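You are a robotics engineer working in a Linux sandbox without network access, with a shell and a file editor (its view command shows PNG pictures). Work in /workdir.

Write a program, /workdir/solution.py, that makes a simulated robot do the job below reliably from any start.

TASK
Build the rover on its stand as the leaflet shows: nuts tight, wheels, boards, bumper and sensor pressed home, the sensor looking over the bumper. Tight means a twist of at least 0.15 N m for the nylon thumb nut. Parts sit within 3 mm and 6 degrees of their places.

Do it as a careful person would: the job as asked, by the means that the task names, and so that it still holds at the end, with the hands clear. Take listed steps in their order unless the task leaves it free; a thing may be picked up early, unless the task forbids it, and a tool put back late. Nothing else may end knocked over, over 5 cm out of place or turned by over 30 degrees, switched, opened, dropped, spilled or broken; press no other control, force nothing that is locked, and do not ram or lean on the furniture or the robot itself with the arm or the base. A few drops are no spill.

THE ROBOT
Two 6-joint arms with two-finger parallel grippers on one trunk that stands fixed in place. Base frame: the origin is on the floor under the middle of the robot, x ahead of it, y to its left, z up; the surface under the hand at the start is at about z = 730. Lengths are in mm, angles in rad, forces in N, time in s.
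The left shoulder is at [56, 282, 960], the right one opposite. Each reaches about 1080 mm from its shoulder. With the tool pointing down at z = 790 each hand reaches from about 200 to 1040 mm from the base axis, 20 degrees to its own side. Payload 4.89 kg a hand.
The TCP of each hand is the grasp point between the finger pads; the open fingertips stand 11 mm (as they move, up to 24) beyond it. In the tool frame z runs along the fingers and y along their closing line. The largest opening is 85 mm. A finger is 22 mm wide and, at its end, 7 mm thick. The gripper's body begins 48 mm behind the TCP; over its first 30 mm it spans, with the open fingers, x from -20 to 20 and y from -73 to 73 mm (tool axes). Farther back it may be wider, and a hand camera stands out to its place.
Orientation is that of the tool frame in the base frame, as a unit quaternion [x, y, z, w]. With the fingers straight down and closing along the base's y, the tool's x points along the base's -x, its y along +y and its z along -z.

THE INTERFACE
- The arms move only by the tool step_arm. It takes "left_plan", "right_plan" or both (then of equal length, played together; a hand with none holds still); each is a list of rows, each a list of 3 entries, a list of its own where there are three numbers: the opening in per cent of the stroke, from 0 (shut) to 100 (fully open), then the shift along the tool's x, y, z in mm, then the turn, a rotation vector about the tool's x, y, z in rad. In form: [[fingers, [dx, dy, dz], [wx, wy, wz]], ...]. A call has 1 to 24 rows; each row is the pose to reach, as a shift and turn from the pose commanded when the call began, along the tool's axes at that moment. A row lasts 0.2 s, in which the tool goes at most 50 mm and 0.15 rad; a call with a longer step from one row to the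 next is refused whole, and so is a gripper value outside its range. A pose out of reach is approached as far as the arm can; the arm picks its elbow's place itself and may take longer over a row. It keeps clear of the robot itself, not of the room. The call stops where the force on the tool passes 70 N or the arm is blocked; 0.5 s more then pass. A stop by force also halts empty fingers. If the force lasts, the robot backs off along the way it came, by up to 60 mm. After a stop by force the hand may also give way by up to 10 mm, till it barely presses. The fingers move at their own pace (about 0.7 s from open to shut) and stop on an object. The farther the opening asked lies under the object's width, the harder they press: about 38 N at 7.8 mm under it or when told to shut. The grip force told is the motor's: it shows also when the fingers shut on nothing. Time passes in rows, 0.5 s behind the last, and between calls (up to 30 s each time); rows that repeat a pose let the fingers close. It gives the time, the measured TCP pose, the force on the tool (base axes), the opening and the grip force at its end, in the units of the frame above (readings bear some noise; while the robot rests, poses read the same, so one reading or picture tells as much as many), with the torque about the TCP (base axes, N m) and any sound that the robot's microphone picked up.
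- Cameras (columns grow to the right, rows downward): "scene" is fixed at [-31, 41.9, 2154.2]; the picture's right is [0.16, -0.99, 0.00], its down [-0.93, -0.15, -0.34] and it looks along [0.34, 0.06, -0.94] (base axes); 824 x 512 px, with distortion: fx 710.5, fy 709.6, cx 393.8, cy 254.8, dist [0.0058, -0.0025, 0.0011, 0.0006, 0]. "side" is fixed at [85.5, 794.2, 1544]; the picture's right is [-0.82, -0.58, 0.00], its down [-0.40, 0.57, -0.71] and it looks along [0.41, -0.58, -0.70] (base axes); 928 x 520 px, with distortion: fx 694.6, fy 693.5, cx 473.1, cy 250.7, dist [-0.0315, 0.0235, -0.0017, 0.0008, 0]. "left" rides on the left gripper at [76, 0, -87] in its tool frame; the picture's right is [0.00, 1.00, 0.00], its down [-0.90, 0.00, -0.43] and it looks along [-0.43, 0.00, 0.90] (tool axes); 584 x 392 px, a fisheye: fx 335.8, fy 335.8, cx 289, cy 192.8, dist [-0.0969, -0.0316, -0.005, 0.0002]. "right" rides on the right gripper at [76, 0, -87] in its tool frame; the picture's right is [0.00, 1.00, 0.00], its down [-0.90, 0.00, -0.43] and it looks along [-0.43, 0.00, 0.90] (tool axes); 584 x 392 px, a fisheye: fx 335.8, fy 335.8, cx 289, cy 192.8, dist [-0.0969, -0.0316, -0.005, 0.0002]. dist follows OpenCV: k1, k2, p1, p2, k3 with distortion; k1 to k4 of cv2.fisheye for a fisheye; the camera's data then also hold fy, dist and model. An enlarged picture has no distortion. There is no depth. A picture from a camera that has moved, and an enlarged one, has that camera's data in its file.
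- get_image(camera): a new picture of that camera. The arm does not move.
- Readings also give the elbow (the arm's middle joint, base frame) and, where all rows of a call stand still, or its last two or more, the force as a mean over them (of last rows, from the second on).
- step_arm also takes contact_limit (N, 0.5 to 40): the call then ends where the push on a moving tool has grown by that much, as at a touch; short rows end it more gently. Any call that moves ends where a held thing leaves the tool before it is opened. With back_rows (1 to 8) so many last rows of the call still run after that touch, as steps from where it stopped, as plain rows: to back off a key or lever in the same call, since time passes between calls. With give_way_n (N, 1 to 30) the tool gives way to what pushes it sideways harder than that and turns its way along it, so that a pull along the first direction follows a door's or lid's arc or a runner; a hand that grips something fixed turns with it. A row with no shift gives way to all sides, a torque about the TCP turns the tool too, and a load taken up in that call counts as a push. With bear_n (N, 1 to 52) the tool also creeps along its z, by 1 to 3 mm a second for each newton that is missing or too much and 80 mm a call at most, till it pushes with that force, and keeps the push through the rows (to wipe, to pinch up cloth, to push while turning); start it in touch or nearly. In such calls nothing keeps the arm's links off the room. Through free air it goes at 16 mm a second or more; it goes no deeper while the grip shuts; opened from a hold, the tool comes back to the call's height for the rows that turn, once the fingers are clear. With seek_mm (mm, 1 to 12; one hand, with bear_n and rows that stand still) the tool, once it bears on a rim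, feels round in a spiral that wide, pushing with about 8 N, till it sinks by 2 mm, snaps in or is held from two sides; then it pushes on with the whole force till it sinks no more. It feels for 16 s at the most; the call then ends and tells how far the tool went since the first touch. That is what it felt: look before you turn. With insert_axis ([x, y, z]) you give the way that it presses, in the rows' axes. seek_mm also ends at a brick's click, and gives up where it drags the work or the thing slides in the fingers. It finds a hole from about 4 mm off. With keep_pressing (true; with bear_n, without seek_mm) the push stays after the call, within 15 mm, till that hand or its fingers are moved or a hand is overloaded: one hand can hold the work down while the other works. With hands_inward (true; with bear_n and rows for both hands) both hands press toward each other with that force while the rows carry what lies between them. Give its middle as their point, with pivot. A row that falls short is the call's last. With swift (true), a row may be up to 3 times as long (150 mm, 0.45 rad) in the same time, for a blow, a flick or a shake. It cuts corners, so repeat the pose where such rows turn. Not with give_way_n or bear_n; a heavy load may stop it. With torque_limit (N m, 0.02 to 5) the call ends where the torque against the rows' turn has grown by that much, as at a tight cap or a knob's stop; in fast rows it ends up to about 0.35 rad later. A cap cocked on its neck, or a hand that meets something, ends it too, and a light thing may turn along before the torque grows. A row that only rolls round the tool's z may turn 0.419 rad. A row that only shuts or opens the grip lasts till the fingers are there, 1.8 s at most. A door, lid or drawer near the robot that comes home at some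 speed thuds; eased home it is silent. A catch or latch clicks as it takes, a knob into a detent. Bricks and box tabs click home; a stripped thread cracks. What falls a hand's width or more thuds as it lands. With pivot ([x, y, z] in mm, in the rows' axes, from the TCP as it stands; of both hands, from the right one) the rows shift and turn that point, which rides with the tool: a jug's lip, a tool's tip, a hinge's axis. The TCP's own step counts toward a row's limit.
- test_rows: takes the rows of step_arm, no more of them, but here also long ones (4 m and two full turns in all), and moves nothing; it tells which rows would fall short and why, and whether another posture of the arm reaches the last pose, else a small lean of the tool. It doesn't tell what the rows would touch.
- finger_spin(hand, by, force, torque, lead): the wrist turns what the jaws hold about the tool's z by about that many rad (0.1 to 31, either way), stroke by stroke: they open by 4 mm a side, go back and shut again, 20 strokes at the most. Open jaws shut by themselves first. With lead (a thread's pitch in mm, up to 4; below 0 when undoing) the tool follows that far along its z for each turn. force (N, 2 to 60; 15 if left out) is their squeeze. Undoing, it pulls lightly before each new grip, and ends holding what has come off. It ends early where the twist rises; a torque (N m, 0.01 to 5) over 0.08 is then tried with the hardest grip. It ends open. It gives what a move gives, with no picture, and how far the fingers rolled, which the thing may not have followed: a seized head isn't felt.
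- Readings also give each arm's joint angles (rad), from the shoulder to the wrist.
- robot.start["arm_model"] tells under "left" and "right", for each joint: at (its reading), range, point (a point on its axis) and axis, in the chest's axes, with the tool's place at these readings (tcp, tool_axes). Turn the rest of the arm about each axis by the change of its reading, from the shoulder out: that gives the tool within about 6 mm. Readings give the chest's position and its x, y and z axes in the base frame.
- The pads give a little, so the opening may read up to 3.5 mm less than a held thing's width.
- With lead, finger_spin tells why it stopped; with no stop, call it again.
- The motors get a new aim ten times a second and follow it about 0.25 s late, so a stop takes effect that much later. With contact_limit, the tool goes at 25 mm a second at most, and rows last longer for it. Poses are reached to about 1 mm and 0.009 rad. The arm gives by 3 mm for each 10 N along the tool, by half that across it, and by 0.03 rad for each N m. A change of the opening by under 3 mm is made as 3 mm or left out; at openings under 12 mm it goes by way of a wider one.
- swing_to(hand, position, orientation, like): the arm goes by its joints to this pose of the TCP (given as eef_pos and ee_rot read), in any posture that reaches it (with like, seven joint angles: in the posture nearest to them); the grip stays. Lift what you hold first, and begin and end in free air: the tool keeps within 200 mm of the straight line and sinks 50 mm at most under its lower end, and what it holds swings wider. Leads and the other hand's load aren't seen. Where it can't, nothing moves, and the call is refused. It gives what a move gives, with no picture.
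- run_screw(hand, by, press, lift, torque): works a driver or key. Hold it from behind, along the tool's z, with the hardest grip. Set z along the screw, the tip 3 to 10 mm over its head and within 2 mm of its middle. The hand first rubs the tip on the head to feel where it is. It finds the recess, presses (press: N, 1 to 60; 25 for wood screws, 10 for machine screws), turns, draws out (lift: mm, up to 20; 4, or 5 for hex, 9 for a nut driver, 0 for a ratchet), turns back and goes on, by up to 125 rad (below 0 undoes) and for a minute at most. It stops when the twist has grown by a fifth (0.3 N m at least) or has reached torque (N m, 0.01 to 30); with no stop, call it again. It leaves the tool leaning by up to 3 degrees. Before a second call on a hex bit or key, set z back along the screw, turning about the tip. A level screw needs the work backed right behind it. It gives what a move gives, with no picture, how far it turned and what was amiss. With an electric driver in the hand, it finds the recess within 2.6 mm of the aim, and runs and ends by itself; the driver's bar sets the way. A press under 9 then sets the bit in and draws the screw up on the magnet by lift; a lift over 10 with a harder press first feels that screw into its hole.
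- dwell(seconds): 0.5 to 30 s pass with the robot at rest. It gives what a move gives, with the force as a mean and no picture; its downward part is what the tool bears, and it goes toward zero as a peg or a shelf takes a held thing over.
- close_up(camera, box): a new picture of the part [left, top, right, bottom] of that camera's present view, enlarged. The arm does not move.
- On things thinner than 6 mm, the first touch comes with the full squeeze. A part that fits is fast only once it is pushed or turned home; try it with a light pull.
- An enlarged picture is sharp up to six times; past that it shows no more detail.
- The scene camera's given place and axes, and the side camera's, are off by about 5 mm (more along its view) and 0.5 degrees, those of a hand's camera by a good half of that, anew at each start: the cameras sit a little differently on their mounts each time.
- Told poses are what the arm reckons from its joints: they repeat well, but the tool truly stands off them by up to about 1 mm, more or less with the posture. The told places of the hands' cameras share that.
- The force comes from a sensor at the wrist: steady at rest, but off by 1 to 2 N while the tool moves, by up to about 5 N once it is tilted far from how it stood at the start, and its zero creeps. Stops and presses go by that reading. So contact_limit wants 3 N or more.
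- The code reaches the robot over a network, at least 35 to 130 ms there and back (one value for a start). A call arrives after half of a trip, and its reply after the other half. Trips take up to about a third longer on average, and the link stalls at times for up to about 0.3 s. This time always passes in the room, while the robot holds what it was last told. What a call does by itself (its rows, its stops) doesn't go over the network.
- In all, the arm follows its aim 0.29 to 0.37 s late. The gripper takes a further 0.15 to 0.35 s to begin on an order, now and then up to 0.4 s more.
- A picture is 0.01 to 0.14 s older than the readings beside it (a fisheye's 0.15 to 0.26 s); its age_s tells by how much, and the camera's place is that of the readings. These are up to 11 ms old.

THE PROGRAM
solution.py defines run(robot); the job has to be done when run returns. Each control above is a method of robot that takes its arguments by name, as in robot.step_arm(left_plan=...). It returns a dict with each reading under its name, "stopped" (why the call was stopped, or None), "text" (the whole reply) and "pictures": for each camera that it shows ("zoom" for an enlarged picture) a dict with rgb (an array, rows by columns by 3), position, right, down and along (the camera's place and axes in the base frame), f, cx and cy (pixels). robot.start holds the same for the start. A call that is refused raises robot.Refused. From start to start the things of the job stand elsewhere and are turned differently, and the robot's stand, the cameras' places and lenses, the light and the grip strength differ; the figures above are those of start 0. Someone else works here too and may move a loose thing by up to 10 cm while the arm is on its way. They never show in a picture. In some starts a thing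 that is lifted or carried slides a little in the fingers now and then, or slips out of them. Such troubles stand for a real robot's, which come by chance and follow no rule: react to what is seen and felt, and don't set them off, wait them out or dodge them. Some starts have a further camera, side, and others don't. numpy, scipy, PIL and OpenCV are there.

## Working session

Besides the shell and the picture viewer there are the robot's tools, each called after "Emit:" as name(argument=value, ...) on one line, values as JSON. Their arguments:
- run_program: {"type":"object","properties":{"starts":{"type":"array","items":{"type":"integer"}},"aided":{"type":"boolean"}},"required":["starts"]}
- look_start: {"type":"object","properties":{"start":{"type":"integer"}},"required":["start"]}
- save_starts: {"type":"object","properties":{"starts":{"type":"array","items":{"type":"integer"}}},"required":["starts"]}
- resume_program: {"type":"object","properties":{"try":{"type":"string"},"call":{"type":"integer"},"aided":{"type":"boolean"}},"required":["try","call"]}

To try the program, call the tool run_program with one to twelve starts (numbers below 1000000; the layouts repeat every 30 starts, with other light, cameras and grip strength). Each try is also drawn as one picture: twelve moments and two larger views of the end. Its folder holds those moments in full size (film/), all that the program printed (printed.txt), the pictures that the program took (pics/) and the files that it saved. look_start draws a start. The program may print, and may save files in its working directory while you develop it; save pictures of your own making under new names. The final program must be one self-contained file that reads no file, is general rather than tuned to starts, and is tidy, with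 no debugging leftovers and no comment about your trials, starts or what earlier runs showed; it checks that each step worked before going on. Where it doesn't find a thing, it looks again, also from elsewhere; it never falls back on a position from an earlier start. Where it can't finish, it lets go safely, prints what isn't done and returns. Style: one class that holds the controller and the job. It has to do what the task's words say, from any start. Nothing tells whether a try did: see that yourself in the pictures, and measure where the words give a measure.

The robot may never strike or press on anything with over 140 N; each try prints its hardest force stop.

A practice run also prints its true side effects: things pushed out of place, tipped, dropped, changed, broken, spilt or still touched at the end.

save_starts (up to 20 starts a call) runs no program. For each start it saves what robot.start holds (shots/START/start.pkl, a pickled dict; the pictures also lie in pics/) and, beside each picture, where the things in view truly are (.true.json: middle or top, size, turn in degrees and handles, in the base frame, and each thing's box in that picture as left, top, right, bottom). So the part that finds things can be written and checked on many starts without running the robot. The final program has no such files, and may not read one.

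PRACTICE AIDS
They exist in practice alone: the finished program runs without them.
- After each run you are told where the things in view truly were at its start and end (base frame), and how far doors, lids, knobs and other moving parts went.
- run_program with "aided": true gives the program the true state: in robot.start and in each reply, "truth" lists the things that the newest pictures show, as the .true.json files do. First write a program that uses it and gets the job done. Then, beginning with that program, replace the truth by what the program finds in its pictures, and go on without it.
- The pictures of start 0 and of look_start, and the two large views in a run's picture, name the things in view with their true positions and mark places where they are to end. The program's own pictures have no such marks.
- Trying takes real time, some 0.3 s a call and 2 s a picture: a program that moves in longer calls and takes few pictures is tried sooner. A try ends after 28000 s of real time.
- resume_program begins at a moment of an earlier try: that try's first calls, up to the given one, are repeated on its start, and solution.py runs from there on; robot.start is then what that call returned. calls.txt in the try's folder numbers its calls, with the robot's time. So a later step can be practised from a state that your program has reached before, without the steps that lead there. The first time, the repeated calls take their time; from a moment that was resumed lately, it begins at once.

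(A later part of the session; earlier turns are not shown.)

```bash
cd /workdir; cat src/a_*.py src/b_*.py
```

```text
"""Builds the rover kit on its stand, step by step as the leaflet shows.

Every part is described as a solid of a few prisms. The hand cameras are calibrated on the chassis; the parts are
then found by their colours and edges, and their solids are fitted to close views: on the mat, in the fingers and on
the rover. A planner chooses the hand and the grasp, and lays a part down anew or passes it to the other hand where
one hold won't do. Parts go in by touch, push fits are pressed till they snap, and the nuts are turned till the wrist
reads their twist. A part that has slipped or been moved is sought and taken up again.

Lengths are in mm, forces in N and twists in N m. Poses are 4 x 4 matrices in the base frame.
"""
import contextlib
import functools
import itertools
import math
from types import SimpleNamespace as Record

import cv2
import numpy as np
from numpy.linalg import inv as inverse
from scipy.ndimage import binary_fill_holes
from scipy.optimize import least_squares
from scipy.spatial import ConvexHull, cKDTree
from scipy.spatial.transform import Rotation

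# ---------------------------------------------------------------- frames

EX, EY, EZ = np.eye(3)


def unit(v):
    return np.asarray(v, float) / np.linalg.norm(v)


def turn(axis, degrees):
    """Rotation matrix about an axis."""
    return Rotation.from_rotvec(unit(axis) * np.radians(degrees)).as_matrix()


def frame(origin=(0, 0, 0), axes=None):
    pose = np.eye(4)
    pose[:3, 3] = origin
    if axes is not None:
        pose[:3, :3] = axes
    return pose


def place(pose, points):
    """Points of a frame, given in its parent."""
    return np.asarray(points, float) @ pose[:3, :3].T + pose[:3, 3]


def shifted(pose, by):
    return frame(pose[:3, 3] + by, pose[:3, :3])


def nudged(pose, step):
    """The pose shifted by step[:3] and turned about its origin by step[3:]."""
    return frame(pose[:3, 3] + step[:3], Rotation.from_rotvec(step[3:]).as_matrix() @ pose[:3, :3])


def step_between(start, end):
    """The step for which nudged(start, step) is end."""
    spin = Rotation.from_matrix(end[:3, :3] @ start[:3, :3].T).as_rotvec()
    return np.r_[end[:3, 3] - start[:3, 3], spin]


def apart(start, end):
    """Distance in mm and angle in degrees between two poses."""
    step = step_between(start, end)
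    return np.linalg.norm(step[:3]), np.degrees(np.linalg.norm(step[3:]))


def angle(a, b):
    return np.degrees(np.arccos(np.clip(unit(a) @ unit(b), -1, 1)))


def aligning(a, b):
    """The smallest rotation that takes direction a to direction b."""
    axis = np.cross(a, b)
    if np.linalg.norm(axis) < 1e-9:
        axis = np.cross(a, np.eye(3)[np.argmin(np.abs(a))])
    return turn(axis, angle(a, b))


# ---------------------------------------------------------------- solids

def prism(colour, outline, ends, axis=2):
    """A convex outline, in the two axes that follow `axis`, drawn out along it."""
    outline = np.asarray(outline, float)
    after = np.roll(outline, -1, 0)
    if np.sum(outline[:, 0] * after[:, 1] - outline[:, 1] * after[:, 0]) < 0:
        outline = outline[::-1]
    rings = [np.c_[np.full(len(outline), end), outline] for end in sorted(ends)]
    return colour, np.roll(rings, axis, 2)


def block(colour, x, y, z, corner=0.0, axis=2):
    """A box between these limits, its edges along `axis` rounded."""
    ends, u, v = np.sort(np.roll([x, y, z], -axis, 0))
    outline = []
    for quarter, (i, j) in enumerate([(1, 1), (0, 1), (0, 0), (1, 0)]):
        middle = np.array([u[i] + corner * (1 - 2 * i), v[j] + corner * (1 - 2 * j)])
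        for a in np.radians(90 * quarter + np.linspace(0, 90, 5 if corner else 1)):
            outline.append(middle + corner * np.array([np.cos(a), np.sin(a)]))
    return prism(colour, outline, ends, axis)


def disc(colour, middle, radius, ends, axis=2):
    a = np.linspace(0, 2 * np.pi, 32, endpoint=False)
    return prism(colour, middle + radius * np.c_[np.cos(a), np.sin(a)], ends, axis)


def solid(prisms, spacing=1.5):
    """A body of prisms, with their faces as planes and with points along their edges."""
    normals, offsets, first, edges = [], [], [], []
    for index, (_, (low, high)) in enumerate(prisms):
        n, base, up = len(low), len(normals), unit(high[0] - low[0])
        sides = [unit(np.cross(low[(i + 1) % n] - low[i], up)) for i in range(n)]
        first.append(base)
        normals += sides + [-up, up]
        offsets += [s @ p for s, p in zip(sides, low)] + [-up @ low[0], up @ high[0]]
        thick = (high[0] - low[0]) @ up > 0.3
        for i in range(n):
            j = (i + 1) % n
            edges.append((high[i], high[j], base + i, base + n + 1, index))
            if thick:
                edges.append((low[i], low[j], base + i, base + n, index))
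                edges.append((low[j], high[j], base + i, base + j, index))
    starts, stops, face_a, face_b, owner = (np.array(column) for column in zip(*edges))
    body = Record(prisms=prisms, normals=np.array(normals), offsets=np.array(offsets), first=np.array(first),
                  colours=np.array([colour for colour, _ in prisms]), starts=starts, stops=stops,
                  corners=np.vstack([rings.reshape(-1, 3) for _, rings in prisms]))
    lengths = np.linalg.norm(stops - starts, axis=1)
    counts = np.maximum(1, np.round(lengths / spacing)).astype(int)
    edge = np.repeat(np.arange(len(edges)), counts)
    share = np.concatenate([(np.arange(n) + 0.5) / n for n in counts])
    points = starts[edge] + share[:, None] * (stops - starts)[edge]

    # Edges buried in a neighbour, or flush with one of the same colour, don't show.
    a, b = 0.2 * body.normals[face_a[edge]], 0.2 * body.normals[face_b[edge]]
    sharp = np.sum(a * b, 1) < 0.035
    beyond, past_a, past_b = (plane_gaps(body, points + side) < 0 for side in (a + b, a - b, b - a))
    alike = body.colours[owner[edge], None] == body.colours
    buried = beyond.any(1) & (past_a.any(1) & past_b.any(1) | ~sharp)
    flush = sharp & ~beyond.any(1) & ((past_a | past_b) & alike).any(1)
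    keep = ~buried & ~flush
    body.edge, body.share, body.points, body.sharp = edge[keep], share[keep], points[keep], sharp[keep]
    body.face_a, body.face_b, body.owner = face_a[body.edge], face_b[body.edge], owner[body.edge]
    body.tangents = ((stops - starts) / lengths[:, None])[body.edge]
    body.stretch = (lengths / counts)[body.edge]
    body.low, body.high = body.corners.min(0), body.corners.max(0)
    body.hull = body.corners[ConvexHull(body.corners).vertices]
    body.middle = (body.low + body.high) / 2
    body.radius = np.linalg.norm(body.corners - body.middle, axis=1).max()
    return body


def plane_gaps(body, points):
    """How far each point lies outside each prism (negative inside)."""
    return np.maximum.reduceat(points @ body.normals.T - body.offsets, body.first, axis=1)


def cast(body, eye, points):
    """Where rays from the eye through the points meet the body (1 is at the point), and which prism."""
    slope = ((points - eye) @ body.normals.T).astype(np.float32)
    slope[slope == 0] = 1e-9
    reach = (body.offsets - body.normals @ eye).astype(np.float32) / slope
    enter = np.maximum.reduceat(np.where(slope < 0, reach, -np.inf), body.first, axis=1)
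    leave = np.minimum.reduceat(np.where(slope > 0, reach, np.inf), body.first, axis=1)
    enter[(enter > leave) | (enter < 0)] = np.inf
    return enter.min(1), enter.argmin(1)


def surface(prisms, spacing):
    """Points all over the faces of the prisms."""
    def shares(length):
        return np.linspace(0, 1, int(np.ceil(length / spacing)) + 1)[:, None, None]

    points = []
    for _, (low, high) in prisms:
        rim = np.vstack([p + shares(np.linalg.norm(q - p))[:-1, 0] * (q - p) for p, q in zip(low, np.roll(low, -1, 0))])
        up, inward = high[0] - low[0], low.mean(0) - rim
        cap = rim + shares(np.linalg.norm(inward, axis=1).max()) * inward
        points += [rim + shares(np.linalg.norm(up)) * up, cap, cap + up]
    points = np.vstack([p.reshape(-1, 3) for p in points])
    return points[np.unique(np.round(points / (0.7 * spacing)), axis=0, return_index=True)[1]]
# ---------------------------------------------------------------- the kit, in mm

def span(half, middle=0.0):
    return middle - half, middle + half


def wall(colour, axis, length, inner, thick, height):
    """A wall along x or y, bevelled inside at the top; `thick` is signed and points outward."""
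    outline = np.array([(inner, 0), (inner + thick, 0), (inner + thick, height),
                        (inner + np.sign(thick), height), (inner, height - 1.1)])
    return prism(colour, outline[:, ::-1] if axis else outline, length, axis)


def pocket(colour, x, half_x, half_y, thick, height):
    return ([wall(colour, 0, span(half_x + thick, x), s * half_y, s * thick, height) for s in (1, -1)]
            + [wall(colour, 1, span(half_y + thick), x + s * half_x, s * thick, height) for s in (1, -1)])


def ring(colour, inner, outer, ends):
    a = np.linspace(0, 2 * np.pi, 21)
    rays = np.c_[np.cos(a), np.sin(a)]
    return [prism(colour, [inner * p, outer * p, outer * q, inner * q], ends) for p, q in zip(rays, rays[1:])]


def arrow(base, tip, y, half):
    return prism("white", [(base, y - half), (base, y + half), (tip, y)], (0, 0.1))


def board(name, colour, half_x, half_y, pins, parts):
    """A circuit board on two plugs. It is held by its edges or, failing that, by its largest part or a plug."""
    plugs = [block("black", span(2.55, s * (half_x - 5.5)), span(1.27 * n + 0.2), (0, 8.2))
             for s, n in zip((-1, 1), pins)]
    holds = [(1, span(half_x - 2), span(half_y), (8.2, 9.9)), (0, span(half_x), span(half_y - 2), (8.2, 9.9))]
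    spares = [(axis, *zip(rings.min((0, 1)), rings.max((0, 1)))) for _, rings in parts[:1] + plugs for axis in (0, 1)]
    prisms = [block(colour, span(half_x), span(half_y), (8.2, 9.9), 1.7)] + parts + plugs
    return kind(name, prisms, holds, "+z -z", spares=spares)


def chassis_prisms():
    """The origin is on top of the plate, x points to the front."""
    prisms = [block("slate", span(90), span(59), (-2.9, 0), 5.4), block("slate", (90, 106), span(30), (-2.9, 0)),
              arrow(46, 60.3, 0, 8.3)]
    prisms += pocket("slate", 0, 36.6, 19.6, 2.2, 6.2) + pocket("slate", 97, 5.2, 15.2, 1.9, 9)
    for s in (1, -1):
        prisms += [disc("slate", (72 * s, 0), 7.9, (0, 23.8)), disc("steel", (72 * s, 0), 3, (23.8, STUD_TOP))]
        for t in (1, -1):
            across = (33.1 * t, 57.9 * t)
            prisms += [wall("grey", 0, (8.1 * s, 77.9 * s), 35.6 * t, -2.5 * t, 10),
                       wall("grey", 0, (8.1 * s, 57 * s), 55.4 * t, 2.5 * t, 10),
                       wall("grey", 1, across, 10.6 * s, -2.5 * s, 10), wall("grey", 1, across, 75.4 * s, 2.5 * s, 10)]
    return prisms


def stand_prisms():
    """The stand, with the four fences between which the chassis lies, in the chassis's frame."""
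    return ([block("wood", (-99, 115), span(45), (-STAND_HEIGHT, -2.9), 3.5)]
            + [block("wood", span(20), span(3.6, y), (-2.9, 3), 1.5) for y in span(63.3)]
            + [block("wood", span(3.6, x), span(20), (-2.9, 3), 1.5) for x in (-94.3, 110.3)])


def deck_prisms():
    sockets = [(-61.5, 31, 2, 2), (-32.5, 31, 2, 4), (-4, 25.5, 8, 2),
               (-56.5, -30, 2, 6), (-33.5, -30, 2, 3), (-4, -25.5, 5, 2)]
    return ([block("orange", span(86), span(55), (-2.5, 0))] + pocket("orange", 40, 6.2, 11.7, 2.5, 13)
            + [block("black", span(1.27 * nx + 2.12, x), span(1.27 * ny + 2.12, y), (0, 8.2))
               for x, y, nx, ny in sockets]
            + [arrow(62, 80.2, 32 * s, 10.2) for s in (1, -1)]
            + [disc("any", (72 * s, 0), 3.3, (0, 0.1)) for s in (1, -1)])


def kind(name, prisms, holds=(), ups="+z", count=1, alike=1, spares=()):
    """One kind of part.

    holds: (closing axis, x, y, z limits) of boxes whose two faces the pads may take; spares: a second choice.
    ups: which of its axes can point up when it rests.  alike: how many turns about z leave it the same.
    """
    axes = {"x": EX, "y": EY, "z": EZ}
    rests = [aligning(axes[up[1]] * float(up[0] + "1"), EZ) for up in ups.split()]
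    turns = [frame(axes=turn(EZ, 360 * k / alike)) for k in range(alike)]
    return Record(name=name, body=solid(prisms), holds=holds, spares=spares, rests=rests, count=count,
                  turns=turns, round=alike > 2, aspects={}, grasps=None)


TABLE, MAT_THICKNESS, STAND_HEIGHT, STUD_TOP = 730.0, 11.0, 32.5, 35.5
MAT_LOW, MAT_HIGH = np.array([-127.5, -398.5]), np.array([193.5, 398.5])
MAT_MIDDLE = (MAT_LOW + MAT_HIGH) / 2
MAT = solid([block("mat", *zip(MAT_LOW, MAT_HIGH), (-STAND_HEIGHT - MAT_THICKNESS, -STAND_HEIGHT))], 50)
LEAFLET = solid([prism("white", [(-43.5, -137), (221, -292), (221, -330), (-43.5, -330)], span(213), 1)], 50)
STAND, BARE_CHASSIS = solid(stand_prisms()), solid(chassis_prisms())
CHASSIS = kind("chassis", chassis_prisms() + stand_prisms())
DECK = kind("deck", deck_prisms(), [(1, (-12, 4), span(30.2), (0, 8.2)), (0, (31.3, 48.7), span(14.2), (0, 13))])
BATTERY = kind("battery",
               [block("blue", span(36), span(19), (1.6, 19.7)), block("blue", span(34.7), span(17.7), (0, 1.6)),
                block("white", span(22), span(15), (19.7, 19.8))],
               [(1, span(36), span(19), (1.6, 19.7)), (0, span(36), span(19), (1.6, 19.7))], "+z -z +y -y", alike=2)
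MOTOR = kind("motor",
             [block("teal", (-5, 32), span(11), (0, 19), 2.7), block("steel", (-26, -5), span(10), (0.9, 18.1), 6.2, 0),
              block("black", (-32, -26), span(11), (0, 19), 2.7), disc("white", (21, 0), 4.2, (19, 22.6)),
              disc("white", (21, 0), 2.7, (22.6, 32.7))] + [disc("steel", (1, y), 1.6, (19, 19.1)) for y in span(7.5)],
             [(0, span(32), span(8.5), (0, 19)), (1, (-5, 29), span(11), (0, 19)), (2, (-5, 16), span(11), (0, 19))],
             "+z +y -y", count=4)
WHEEL = kind("wheel",
             [disc("yellow", (0, 0), 21, (16.6, 16.7)), disc("yellow", (0, 0), 20.6, (-0.1, 0.3)),
              disc("black", (0, 0), 27.8, (2.3, 16.6)), disc("black", (0, 0), 26.1, (0, 2.3)),
              disc("hole", (0, 0), 3.1, (-0.2, 0.3))] + ring("black", 21.1, 26.2, (16.6, 19.7)),
             [(1, span(3), span(27.4), (2.3, 17.1))], "+z -z +x", count=4, alike=24)
NUT = kind("nut",
           [disc("white", (0, 0), 11.7, (4, 14)), disc("ivory", (0, 0), 6.5, (0, 4)),
            disc("hole", (0, 0), 3.4, (14, 14.1)), disc("hole", (0, 0), 3.7, (-0.1, 0.3))],
           [(1, span(3), span(11.3), (4, 14))], "+z -z +x", count=2, alike=24)
CONTROLLER = board("controller", "purple", 31, 16, (5, 8), [
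    block("beige", (-5, 13), (-5, 11), (9.9, 13), 1), block("beige", (-29.6, -20.4), (-1.6, 7.6), (9.9, 13.1), 1.5),
    block("black", (19.5, 24.6), (-1.5, 7.6), (9.9, 11.1))])
RECEIVER = board("receiver", "green", 20, 12, (4, 2), [block("beige", (-5, 13), span(8), (9.9, 18), 1)])
DRIVER = board("motor driver", "red", 17, 15, (3, 6), [block("black", (-7, 11), span(9), (9.9, 21.8))])
SERVO = kind("servo",
             [block("moss", span(11.5), span(6), (0, 24)), disc("moss", (0, 0), 5.8, (24, 27.6)),
              disc("steel", (0, 0), 2.4, (27.6, 34.7)), block("white", span(10), (5.7, 6.1), (13.9, 23))],
             [(1, span(11.5), span(6), (0, 24)), (0, span(11.5), span(6), (0, 24))], "+z +y -y +x -x")
SENSOR = kind("sensor",
              [block("navy", (-10, 4), span(23), (8, 30), 2.3), disc("grey", (0, 0), 11, (0, 8))]
              + [disc("steel", (y, 19), 8, (4, 10.5), 0) for y in span(13)],
              [(1, (-7.7, 1.7), span(23), (8, 30)), (0, (-10, 10.5), span(15), (13, 25))], "+z +x -x -z")
BUMPER = kind("bumper",
              [block("yellow", span(5.1), span(47.8), (9.3, 21.3), 4.3), block("black", span(5), span(15), (0, 9.3))],
              [(0, span(5.1), span(40), (9.3, 21.3)), (2, span(5.1), span(43), (9.3, 21.3))], "+z +x -z", alike=2,
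              spares=[(1, span(5), span(15), (0, 9.3))])
LOOSE = [DECK, BATTERY, WHEEL, BUMPER, MOTOR, CONTROLLER, DRIVER, SENSOR, RECEIVER, SERVO, NUT]
```

```bash
cd /workdir; cat src/c_*.py src/d_*.py
```

```text
# ---------------------------------------------------------------- fitting solids to pictures

def project(view, points):
    local = place(inverse(view.pose), points)
    return local[..., :2] / np.maximum(local[..., 2:], 1e-3) * view.f + view.centre


def in_view(view, points, margin=4):
    pixels = project(view, points)
    return np.all((pixels > margin) & (pixels < np.array(view.rgb.shape[1::-1]) - 1 - margin), -1)


def hidden(view, points, others):
    """Which points the other bodies, given with their poses, hide from the camera."""
    eye, lost = view.pose[:3, 3], np.zeros(len(points), bool)
    rays = points - eye
    for body, pose in others:
        towards = place(pose, body.middle) - eye
        along = np.clip(rays @ towards / np.sum(rays * rays, 1), 0, 1)
        near = ~lost & (np.linalg.norm(rays * along[:, None] - towards, axis=1) < body.radius)
        if near.any():
            back = inverse(pose)
            lost[near] = cast(body, place(back, eye), place(back, points[near]))[0] < 0.995
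    return lost


def facing_edges(body, eye, index):
    """Which of these edge points show from a place in the body's own frame."""
    facing = body.normals @ eye > body.offsets
    a, b = facing[body.face_a[index]], facing[body.face_b[index]]
    index = index[(a != b) | (a & body.sharp[index])]
    if len(index):
        points = body.points[index]
        index = index[(1 - cast(body, eye, points)[0]) * np.linalg.norm(points - eye, axis=1) < 0.5]
    return index


def seen_edges(body, pose, view, others=()):
    """Indices of the body's edge points that the picture should show."""
    framed = np.flatnonzero(in_view(view, place(pose, body.points)))
    index = facing_edges(body, place(inverse(pose), view.pose[:3, 3]), framed)
    return index[~hidden(view, place(pose, body.points[index]), list(others) + view.own)]


def sample(image, pixels):
    pixels = pixels.astype(np.float32)
    return cv2.remap(image, pixels[..., 0], pixels[..., 1], cv2.INTER_LINEAR, borderMode=cv2.BORDER_REPLICATE)


def match_edges(view, points, tangents, reach):
    """Seek an edge of the picture across each edge point, about `reach` mm to either side.

    Gives the direction of search in space, how far along it the edge lies (mm), and its clearness (0 to 1).
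    """
    eye = view.pose[:3, 3]
    across = np.cross(tangents, points - eye)
    across /= np.linalg.norm(across, axis=1, keepdims=True) + 1e-9
    pixels = project(view, points)
    along = project(view, points + 0.1 * tangents) - pixels
    along /= np.linalg.norm(along, axis=1, keepdims=True) + 1e-9
    normal = along[:, ::-1] * [-1, 1]
    per_mm = np.sum((project(view, points + 0.1 * across) - pixels) * normal, 1) / 0.1
    scale = np.median(np.abs(per_mm))
    stride = max(1.0, 0.2 * scale, reach * scale / 10)
    count = int(np.ceil(2.5 * reach * scale / stride)) + 3
    steps = np.arange(-count, count + 1) * stride
    line = pixels[:, None] + normal[:, None] * steps[:, None]
    strips = [sample(view.smooth, line + k * stride * along[:, None]) for k in (-3, -1, 1, 3)]
    profile = np.mean(strips, 0)
    change = profile[:, 2:] - profile[:, :-2]
    level = cv2.blur(profile, (9, 1))[:, 1:-1] + 20
    bright = np.sum(change * level, 2, keepdims=True) / np.sum(level * level, 2, keepdims=True)
    tint = np.linalg.norm(change - bright * level, axis=2) / level.mean(2)
    strength = np.hypot(bright[..., 0], 1.5 * tint)
    middle = strength[:, 1:-1]
    peaks = np.where((middle >= strength[:, 2:]) & (middle > strength[:, :-2]), middle, 0)
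    clear = peaks ** 2 / (peaks ** 2 + 0.07 ** 2)
    near = np.exp(-0.5 * (steps[2:-2] / (reach * np.abs(per_mm[:, None]) + 1)) ** 2)
    best = np.argmax(clear * peaks ** 0.3 * near, 1)
    rows = np.arange(len(points))
    before, at, after = (strength[rows, best + k] for k in range(3))
    between = np.clip(0.5 * (before - after) / np.minimum(before - 2 * at + after, -1e-6), -0.5, 0.5)
    found = steps[best + 2] + between * stride

    # An edge of the picture belongs to the nearest edge of the solid that runs its way.
    spot = pixels + normal * found[:, None]
    rivals = cKDTree(pixels).query(spot, k=list(range(1, min(5, len(points)) + 1)))[1]
    away = np.abs(np.sum((spot[:, None] - pixels[rivals]) * normal[rivals], 2))
    parallel = np.abs(np.sum(along[rivals] * along[:, None], 2)) > 0.95
    taken = np.any(parallel & (away < np.abs(found[:, None]) - 1.0), 1)
    return across, found / per_mm, clear[rows, best] * ~taken


EDGE_NOISE = 1.0

# How far a pose may stray from what is expected, along (mm) and about (rad) three axes.
FREE = (1e3,) * 6
LEVEL = (1e3, 1e3, 1e3, 1e-5, 1e-5, 1e3)
RESTING = (1e3, 1e3, 1e-3, 1e-5, 1e-5, 1e3)
LYING = (30, 30, 3, 0.1, 0.1, 1)
ROUGHLY = (3, 3, 3, 0.1, 0.1, 0.1)
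IN_PLACE = (0.15, 0.15, 0.1, 0.002, 0.002, 0.004)
ON_STUD = (0.1, 0.1, 5, 0.001, 0.001, 0.001)
HELD_FAST = (1, 1, 0.3, 0.004, 0.004, 0.01)
HELD_LOOSELY = (3, 1, 3, 0.01, 0.2, 0.01)
HANDED = (1, 1, 1, 0.01, 0.01, 0.01)
ON_STAND = (3, 3, 0.5, 0.001, 0.001, 0.01)
ON_ROVER = (0.4, 0.4, 0.05, 0.005, 0.005, 0.005)


def edge_rows(body, pose, view, index, reach):
    """Least-squares rows that move a body onto its edges in one picture: points, directions, gaps, weights."""
    points = place(pose, body.points[index])
    across, gap, clear = match_edges(view, points, body.tangents[index] @ pose[:3, :3].T, reach)
    return points, across, gap, clear * body.stretch[index] / (1 + (gap / (0.8 * reach)) ** 2)


def fit(body, pose, views, reaches, others=(), spread=FREE, prior=None, axes=np.eye(3)):
    """Refine a body's pose on its edges. Along and about each of the axes it stays within about `spread` of `prior`."""
    pivot = frame(body.middle)
    prior = (pose if prior is None else prior) @ pivot
    basis = np.kron(np.eye(2), axes)
    stiffness = basis @ np.diag((EDGE_NOISE / np.asarray(spread, float)) ** 2) @ basis.T
    for reach in reaches:
        middle = pose @ pivot
        normal, right = stiffness + np.diag([0.3, 0.3, 0.3, 30, 30, 30]), stiffness @ step_between(middle, prior)
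        for view in views:
            index = seen_edges(body, pose, view, others)
            if len(index) > 5:
                points, across, gap, weight = edge_rows(body, pose, view, index, reach)
                rows = np.c_[across, np.cross(points - middle[:3, 3], across)]
                normal += rows.T @ (rows * weight[:, None])
                right += rows.T @ (weight * gap)
        pose = nudged(middle, np.linalg.solve(normal, right)) @ inverse(pivot)
    return pose


def boldness(body, eye, index):
    """The length that edge points show, less where the same paint lies on both sides."""
    points = body.points[index]
    across = np.cross(body.tangents[index], points - eye) / np.linalg.norm(points - eye, axis=1, keepdims=True)
    length = np.linalg.norm(across, axis=1)
    aside = 0.6 * across / (length[:, None] + 1e-9)
    reach, owner = cast(body, eye, np.vstack([points + aside, points - aside]))
    one, other = np.where(np.isfinite(reach), body.colours[owner], "").reshape(2, -1)
    return body.stretch[index] * length * np.where(one == other, 0.25, 1.0)


def edge_lengths(body, pose, views, others=(), within=0.6):
    """What length of a body's edges the pictures bear out, and what length they should show."""
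    good, total = 0.0, 1e-6
    for view in views:
        index = seen_edges(body, pose, view, others)
        if len(index) > 5:
            _, gap, clear = match_edges(view, place(pose, body.points[index]),
                                        body.tangents[index] @ pose[:3, :3].T, 1.5 * within)
            weight = boldness(body, place(inverse(pose), view.pose[:3, 3]), index)
            good += np.sum(weight * np.clip(1.6 * clear - 0.4, 0, 1) * np.exp(-0.5 * (gap / within) ** 2))
            total += weight.sum()
    return good, total


def edge_share(body, pose, views, others=(), within=0.6):
    """The share of a body's visible edges that the pictures bear out."""
    return np.divide(*edge_lengths(body, pose, views, others, within))


def hand_eye(tools, sightings, weights, height=None):
    """The camera's error in the tool frame, and the one level pose, that best explain these sightings of a body."""
    def unpack(x):
        return nudged(np.eye(4), x[:6]), frame(x[6:9], turn(EZ, x[9]))

    def misfit(x):
        eye, pose = unpack(x)
        steps = [weight * step_between(pose, tool @ eye @ inverse(tool) @ seen)
                 for tool, seen, weight in zip(tools, sightings, weights)]
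        return np.r_[(steps / np.repeat([0.3, 0.002], 3)).ravel(), x[:6] / np.repeat([4, 0.01], 3),
                     0 if height is None else 50 * (x[8] - height)]

    first = sightings[np.argmax(weights)]
    start = np.r_[np.zeros(6), first[:3, 3], np.degrees(np.arctan2(first[1, 0], first[0, 0]))]
    return unpack(least_squares(misfit, start, loss="soft_l1", x_scale="jac").x)
# ---------------------------------------------------------------- finding parts in pictures

# Each paint's colour in light that shows the mat as listed, and how much glare it may take on.
PAINTS = {"mat": (66, 104, 82, 0), "grey": (120, 121, 122, 20), "white": (185, 183, 178, 20),
          "steel": (140, 138, 136, 90), "slate": (48, 49, 53, 30), "black": (24, 24, 25, 45), "hole": (50, 52, 44, 45),
          "beige": (146, 137, 122, 60), "wood": (140, 108, 74, 30), "orange": (175, 85, 36, 45),
          "yellow": (172, 145, 30, 60), "red": (135, 20, 25, 60), "purple": (62, 36, 80, 60),
          "blue": (42, 100, 178, 70), "navy": (27, 52, 132, 70), "teal": (30, 112, 115, 60),
          "green": (22, 85, 46, 60), "moss": (22, 52, 40, 70), "ivory": (185, 183, 178, 20)}
PAINT_INDEX = {name: i for i, name in enumerate(list(PAINTS) + ["any"])}
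SHADES, BRIGHTEST = 40, 300.0


def paint_table():
    """For every colour that a pixel can have, how well it goes with each paint (0 to 1)."""
    def features(rgb):
        logs = np.log(rgb + 5)
        return np.stack([logs[..., 0] - logs[..., 1], logs[..., 2] - logs[..., 1], logs.mean(-1)], -1)

    levels = ((np.arange(SHADES) + 0.5) / SHADES) ** 2 * BRIGHTEST
    colours = np.stack(np.meshgrid(levels, levels, levels, indexing="ij"), -1).reshape(-1, 3)
    pixels = features(colours).astype(np.float32)
    hue = 0.04 + 1.5 / (colours.mean(1, keepdims=True) + 5)
    spread = np.c_[hue, hue, np.full_like(hue, 0.2)].astype(np.float32)
    odds = np.zeros((len(colours), len(PAINT_INDEX)), np.float32)
    for i, (*rgb, gloss) in enumerate(PAINTS.values()):
        glares = np.linspace(0, 1, 7) ** 2 * gloss
        for light, glare in itertools.product((0.3, 0.45, 0.65, 0.9, 1.2, 1.5), glares):
            miss = np.sum(((pixels - features(light * np.array(rgb) + glare).astype(np.float32)) / spread) ** 2, 1)
            odds[:, i] += (1 + miss / 5) ** -4
    odds[:, -1] = best = odds.max(1)
    return odds / (odds + 0.15 * best[:, None] + 1e-3)


def shade_of(view):
    """The picture as indices into the paint table."""
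    steps = np.minimum(np.sqrt(view.smooth * view.gain / BRIGHTEST) * SHADES, SHADES - 1).astype(np.int32)
    return (steps[..., 0] * SHADES + steps[..., 1]) * SHADES + steps[..., 2]


def mat_pixels(view):
    red, green, blue = np.moveaxis(view.smooth + 3, 2, 0)
    return (green > 1.25 * red) & (green > 1.1 * blue)


def ray(view, pixels):
    directions = np.concatenate([(pixels - view.centre) / view.f, np.ones_like(pixels[..., :1])], -1)
    return directions @ view.pose[:3, :3].T


def on_level(view, pixels, z):
    """Where the pixels' rays reach this height."""
    directions = ray(view, np.asarray(pixels, float))
    reach = (z - view.pose[2, 3]) / np.minimum(directions[..., 2], -0.05)
    return view.pose[:3, 3] + directions * reach[..., None]


def reduced(view, centre, half, grain):
    """A square of the picture, `half` mm to each side of a point, at about `grain` mm a pixel."""
    middle = project(view, centre)
    shrink = view.f / place(inverse(view.pose), centre)[2] * grain
    size = int(2 * half / grain)
    corner = middle - shrink * size / 2
    source = cv2.GaussianBlur(view.smooth, (0, 0), 0.45 * shrink) if shrink > 1.5 else view.smooth
    smooth = cv2.warpAffine(source, np.array([[shrink, 0, corner[0]], [0, shrink, corner[1]]]), (size, size),
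                            flags=cv2.INTER_LINEAR | cv2.WARP_INVERSE_MAP, borderMode=cv2.BORDER_REPLICATE)
    return Record(pose=view.pose, f=view.f / shrink, centre=(view.centre - corner) / shrink, smooth=smooth,
                  gain=view.gain)


def slopes(view):
    """The picture's structure tensor (xx, xy, yy), from relative changes of brightness and tint."""
    logs = np.log(view.smooth + 20)
    logs = 1.5 * logs - 0.9 * logs.mean(2, keepdims=True)
    dx, dy = cv2.Sobel(logs, -1, 1, 0) / 4, cv2.Sobel(logs, -1, 0, 1) / 4
    return np.sum(dx * dx, 2), np.sum(dx * dy, 2), np.sum(dy * dy, 2)


def edge_planes(view):
    """For eight directions, how clear an edge runs that way at or next to each pixel."""
    xx, xy, yy = slopes(view)
    strength = np.hypot(xx - yy, 2 * xy)
    way = np.arctan2(2 * xy, xx - yy)
    clear = strength / (strength + 0.1 ** 2)
    planes = np.dstack([clear * np.maximum(0, -np.cos(way - k * np.pi / 4)) ** 2 for k in range(8)])
    return 0.6 * cv2.dilate(planes, np.ones((3, 3))) + 0.4 * cv2.dilate(planes, np.ones((5, 5)))


def aspect(part, direction):
    """Sample points on the edges and faces that a kind of part shows toward a direction of its own frame."""
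    key = tuple(np.round(4 * direction).astype(int))
    if key not in part.aspects:
        body, toward = part.body, unit(key)
        eye = body.middle + 400 * toward
        index = facing_edges(body, eye, np.arange(len(body.points)))
        length = np.cumsum(boldness(body, eye, index))
        index = index[np.searchsorted(length, (np.arange(80) + 0.5) / 80 * length[-1])]
        grid = np.linspace(-body.radius, body.radius, 40)
        aims = body.middle + np.array(list(itertools.product(grid, grid, [0]))) @ aligning(EZ, toward).T
        reach, owner = cast(body, eye, aims)
        hit = np.flatnonzero(np.isfinite(reach))
        hit = hit[np.linspace(0, len(hit) - 1, 80).astype(int)]
        faces, colours = eye + (aims[hit] - eye) * reach[hit, None], body.colours[owner[hit]]
        keyed = colours == body.colours[0]
        part.aspects[key] = (body.points[index], body.tangents[index], faces,
                             np.array([PAINT_INDEX[c] for c in colours]), faces[keyed if keyed.any() else ...].mean(0))
    return part.aspects[key]


def search(part, view, spot, attitudes, keep=4):
    """The likeliest poses of a part whose main colour shows around a spot on the ground."""
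    grain = max(0.7, part.body.radius / 42)
    small = reduced(view, spot, 1.7 * part.body.radius + 20, grain)
    planes, shades = edge_planes(small), shade_of(small)
    eye = view.pose[:3, 3]
    toward = unit(eye - spot)
    edges, tangents, faces, paints, anchors = map(np.array, zip(*[aspect(part, toward @ axes) for axes in attitudes]))
    hull = part.body.hull @ attitudes[:, 2].T
    anchors = np.einsum("hij,hj->hi", attitudes, anchors)
    origins = spot + toward * ((anchors[:, 2] - hull.min(0)) / toward[2])[:, None] - anchors

    def pixels(points):
        return project(small, points @ attitudes.transpose(0, 2, 1) + origins[:, None])

    size, steps = len(shades), np.arange(-12, 13, 3)
    shifts = np.array(list(itertools.product(steps, steps)))
    at_edges = pixels(edges)
    along = pixels(edges + tangents) - at_edges
    way = np.round(np.arctan2(along[..., 1], along[..., 0]) * 8 / np.pi).astype(int) % 8
    at_edges, at_faces = (np.clip(np.round(p), 12, size - 13).astype(np.int32) @ [1, size]
                          for p in (at_edges, pixels(faces)))
    scores = np.array([planes.reshape(-1, 8)[at_edges + shift, way].mean(1)
                       * PAINT_FIT[shades.ravel()[at_faces + shift], paints].mean(1) for shift in shifts @ [1, size]])
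    best, poses = scores.max(0), []
    while len(poses) < keep and best.max() > max(0.15, 0.75 * scores.max()):
        h = best.argmax()
        shift = shifts[scores[:, h].argmax()]
        anchor = origins[h] + anchors[h]
        poses.append(frame(on_level(small, project(small, anchor) + shift, anchor[2]) - anchors[h], attitudes[h]))
        likeness = np.max([np.sum(attitudes * (attitudes[h] @ same[:3, :3]), (1, 2)) for same in part.turns], 0)
        best[likeness > 1 + 2 * np.cos(np.radians(22))] = 0
    return poses


def paint_share(part, pose, views, others=()):
    """How well the pictures' colours go with the part's faces (0 to 1)."""
    fits = []
    for view in views:
        toward = unit(place(inverse(pose), view.pose[:3, 3]) - part.body.middle)
        _, _, faces, paints, _ = aspect(part, toward)
        points = place(pose, faces)
        shown = in_view(view, points) & ~hidden(view, points, list(others) + view.own)
        columns, rows = np.round(project(view, points[shown])).astype(int).T
        fits.extend(PAINT_FIT[view.shades[rows, columns], paints[shown]])
    return np.mean(fits) if len(fits) > 10 else 0.0


def match(part, pose, views, others=()):
    """How well the pictures bear out a part at this pose (0 to 1)."""
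    return edge_share(part.body, pose, views, others) * paint_share(part, pose, views, others)


def covered(view, bodies, paint=None):
    """A mask of the pixels that the bodies, given with their poses, take up; or only their prisms of one paint."""
    mask = np.zeros(view.shades.shape, np.uint8)
    for body, pose in bodies:
        for colour, rings in body.prisms:
            corners = place(pose, rings.reshape(-1, 3))
            if paint in (None, colour) and place(inverse(view.pose), corners)[:, 2].min() > 10:
                cv2.fillConvexPoly(mask, cv2.convexHull(np.round(project(view, corners)).astype(np.int32)), 1)
    return cv2.dilate(mask, np.ones((9, 9))) > 0


def seeds(part, view, allowed, per_mm):
    """Pixels around which a part may show: patches of its colour or, for the faint ones, of corners."""
    colour, rings = part.body.prisms[0]
    size = np.linalg.norm(rings - rings.mean((0, 1)), axis=2).max() * per_mm / 2
    fitting = PAINT_FIT[view.shades, PAINT_INDEX[colour]]

    def halved(image):
        return cv2.resize(image.astype(np.float32), None, fx=0.5, fy=0.5, interpolation=cv2.INTER_AREA)

    def gathered(image):
        return cv2.GaussianBlur(image, (0, 0), 0.55 * size)

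    if part in (NUT, SERVO, RECEIVER):
        xx, xy, yy = slopes(view)
        weight = allowed * (xx + yy > 0.05 ** 2) / (np.sqrt(xx + yy) + 0.1) ** 2
        xx, xy, yy = (gathered(halved(weight * term)) for term in (xx, xy, yy))
        patch, response = None, 5 * (xx + yy - np.hypot(xx - yy, 2 * xy)) * gathered(halved(fitting))
    else:
        patch = halved(binary_fill_holes(allowed & (fitting > 0.75)))
        response = gathered(patch)
    found = []
    while len(found) < part.count + 3 and response.max() > 0.08:
        peak = np.array(cv2.minMaxLoc(response)[3], float)
        cv2.circle(response, np.int32(peak), int(1.7 * size), 0, -1)
        if patch is not None:
            pixels = np.argwhere(patch > 0.5)[:, ::-1]
            for _ in range(5):
                near = np.linalg.norm(pixels - peak, axis=1) < 1.2 * size
                peak = pixels[near].mean(0) if near.any() else peak
        if all(np.linalg.norm(2 * peak - other) > size for other in found):
            found.append(2 * peak + 0.5)
    return found


def sphere(count):
    """Directions spread evenly all round."""
    z = 1 - (2 * np.arange(count) + 1) / count
    a = np.arange(count) * np.pi * (3 - np.sqrt(5))
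    return np.c_[np.sqrt(1 - z * z) * np.cos(a), np.sqrt(1 - z * z) * np.sin(a), z]


def levelled(part, pose):
    """The pose turned about the part's middle into its nearest way of resting, and by how many degrees."""
    up = pose[2, :3]
    ups = [rest[2] for rest in part.rests]
    if part.round:
        ups = [EZ, -EZ, unit([up[0] + 1e-9, up[1], 0])]
    lying = pose[:3, :3] @ max(ups, key=lambda u: u @ up)
    pivot = frame(place(pose, part.body.middle))
    return pivot @ frame(axes=aligning(lying, EZ)) @ inverse(pivot) @ pose, angle(lying, EZ)


def lowest(part, pose):
    return place(pose, part.body.hull)[:, 2].min()


def overlap(a, b):
    """Whether two things would take up the same room."""
    if np.linalg.norm(middle_of(a) - middle_of(b)) > a.part.body.radius + b.part.body.radius:
        return False
    for one, other in ((a, b), (b, a)):
        body = one.part.body
        inner = np.vstack([body.middle, (body.hull[::3] + body.middle) / 2])
        if np.mean(plane_gaps(other.part.body, place(inverse(other.pose) @ one.pose, inner)).min(1) < 0) > 0.15:
            return True
    return not (a.fitted or b.fitted) and np.linalg.norm(middle_of(a) - middle_of(b)) < 12


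def middle_of(thing):
    return place(thing.pose, thing.part.body.middle)


PAINT_FIT = paint_table()
```

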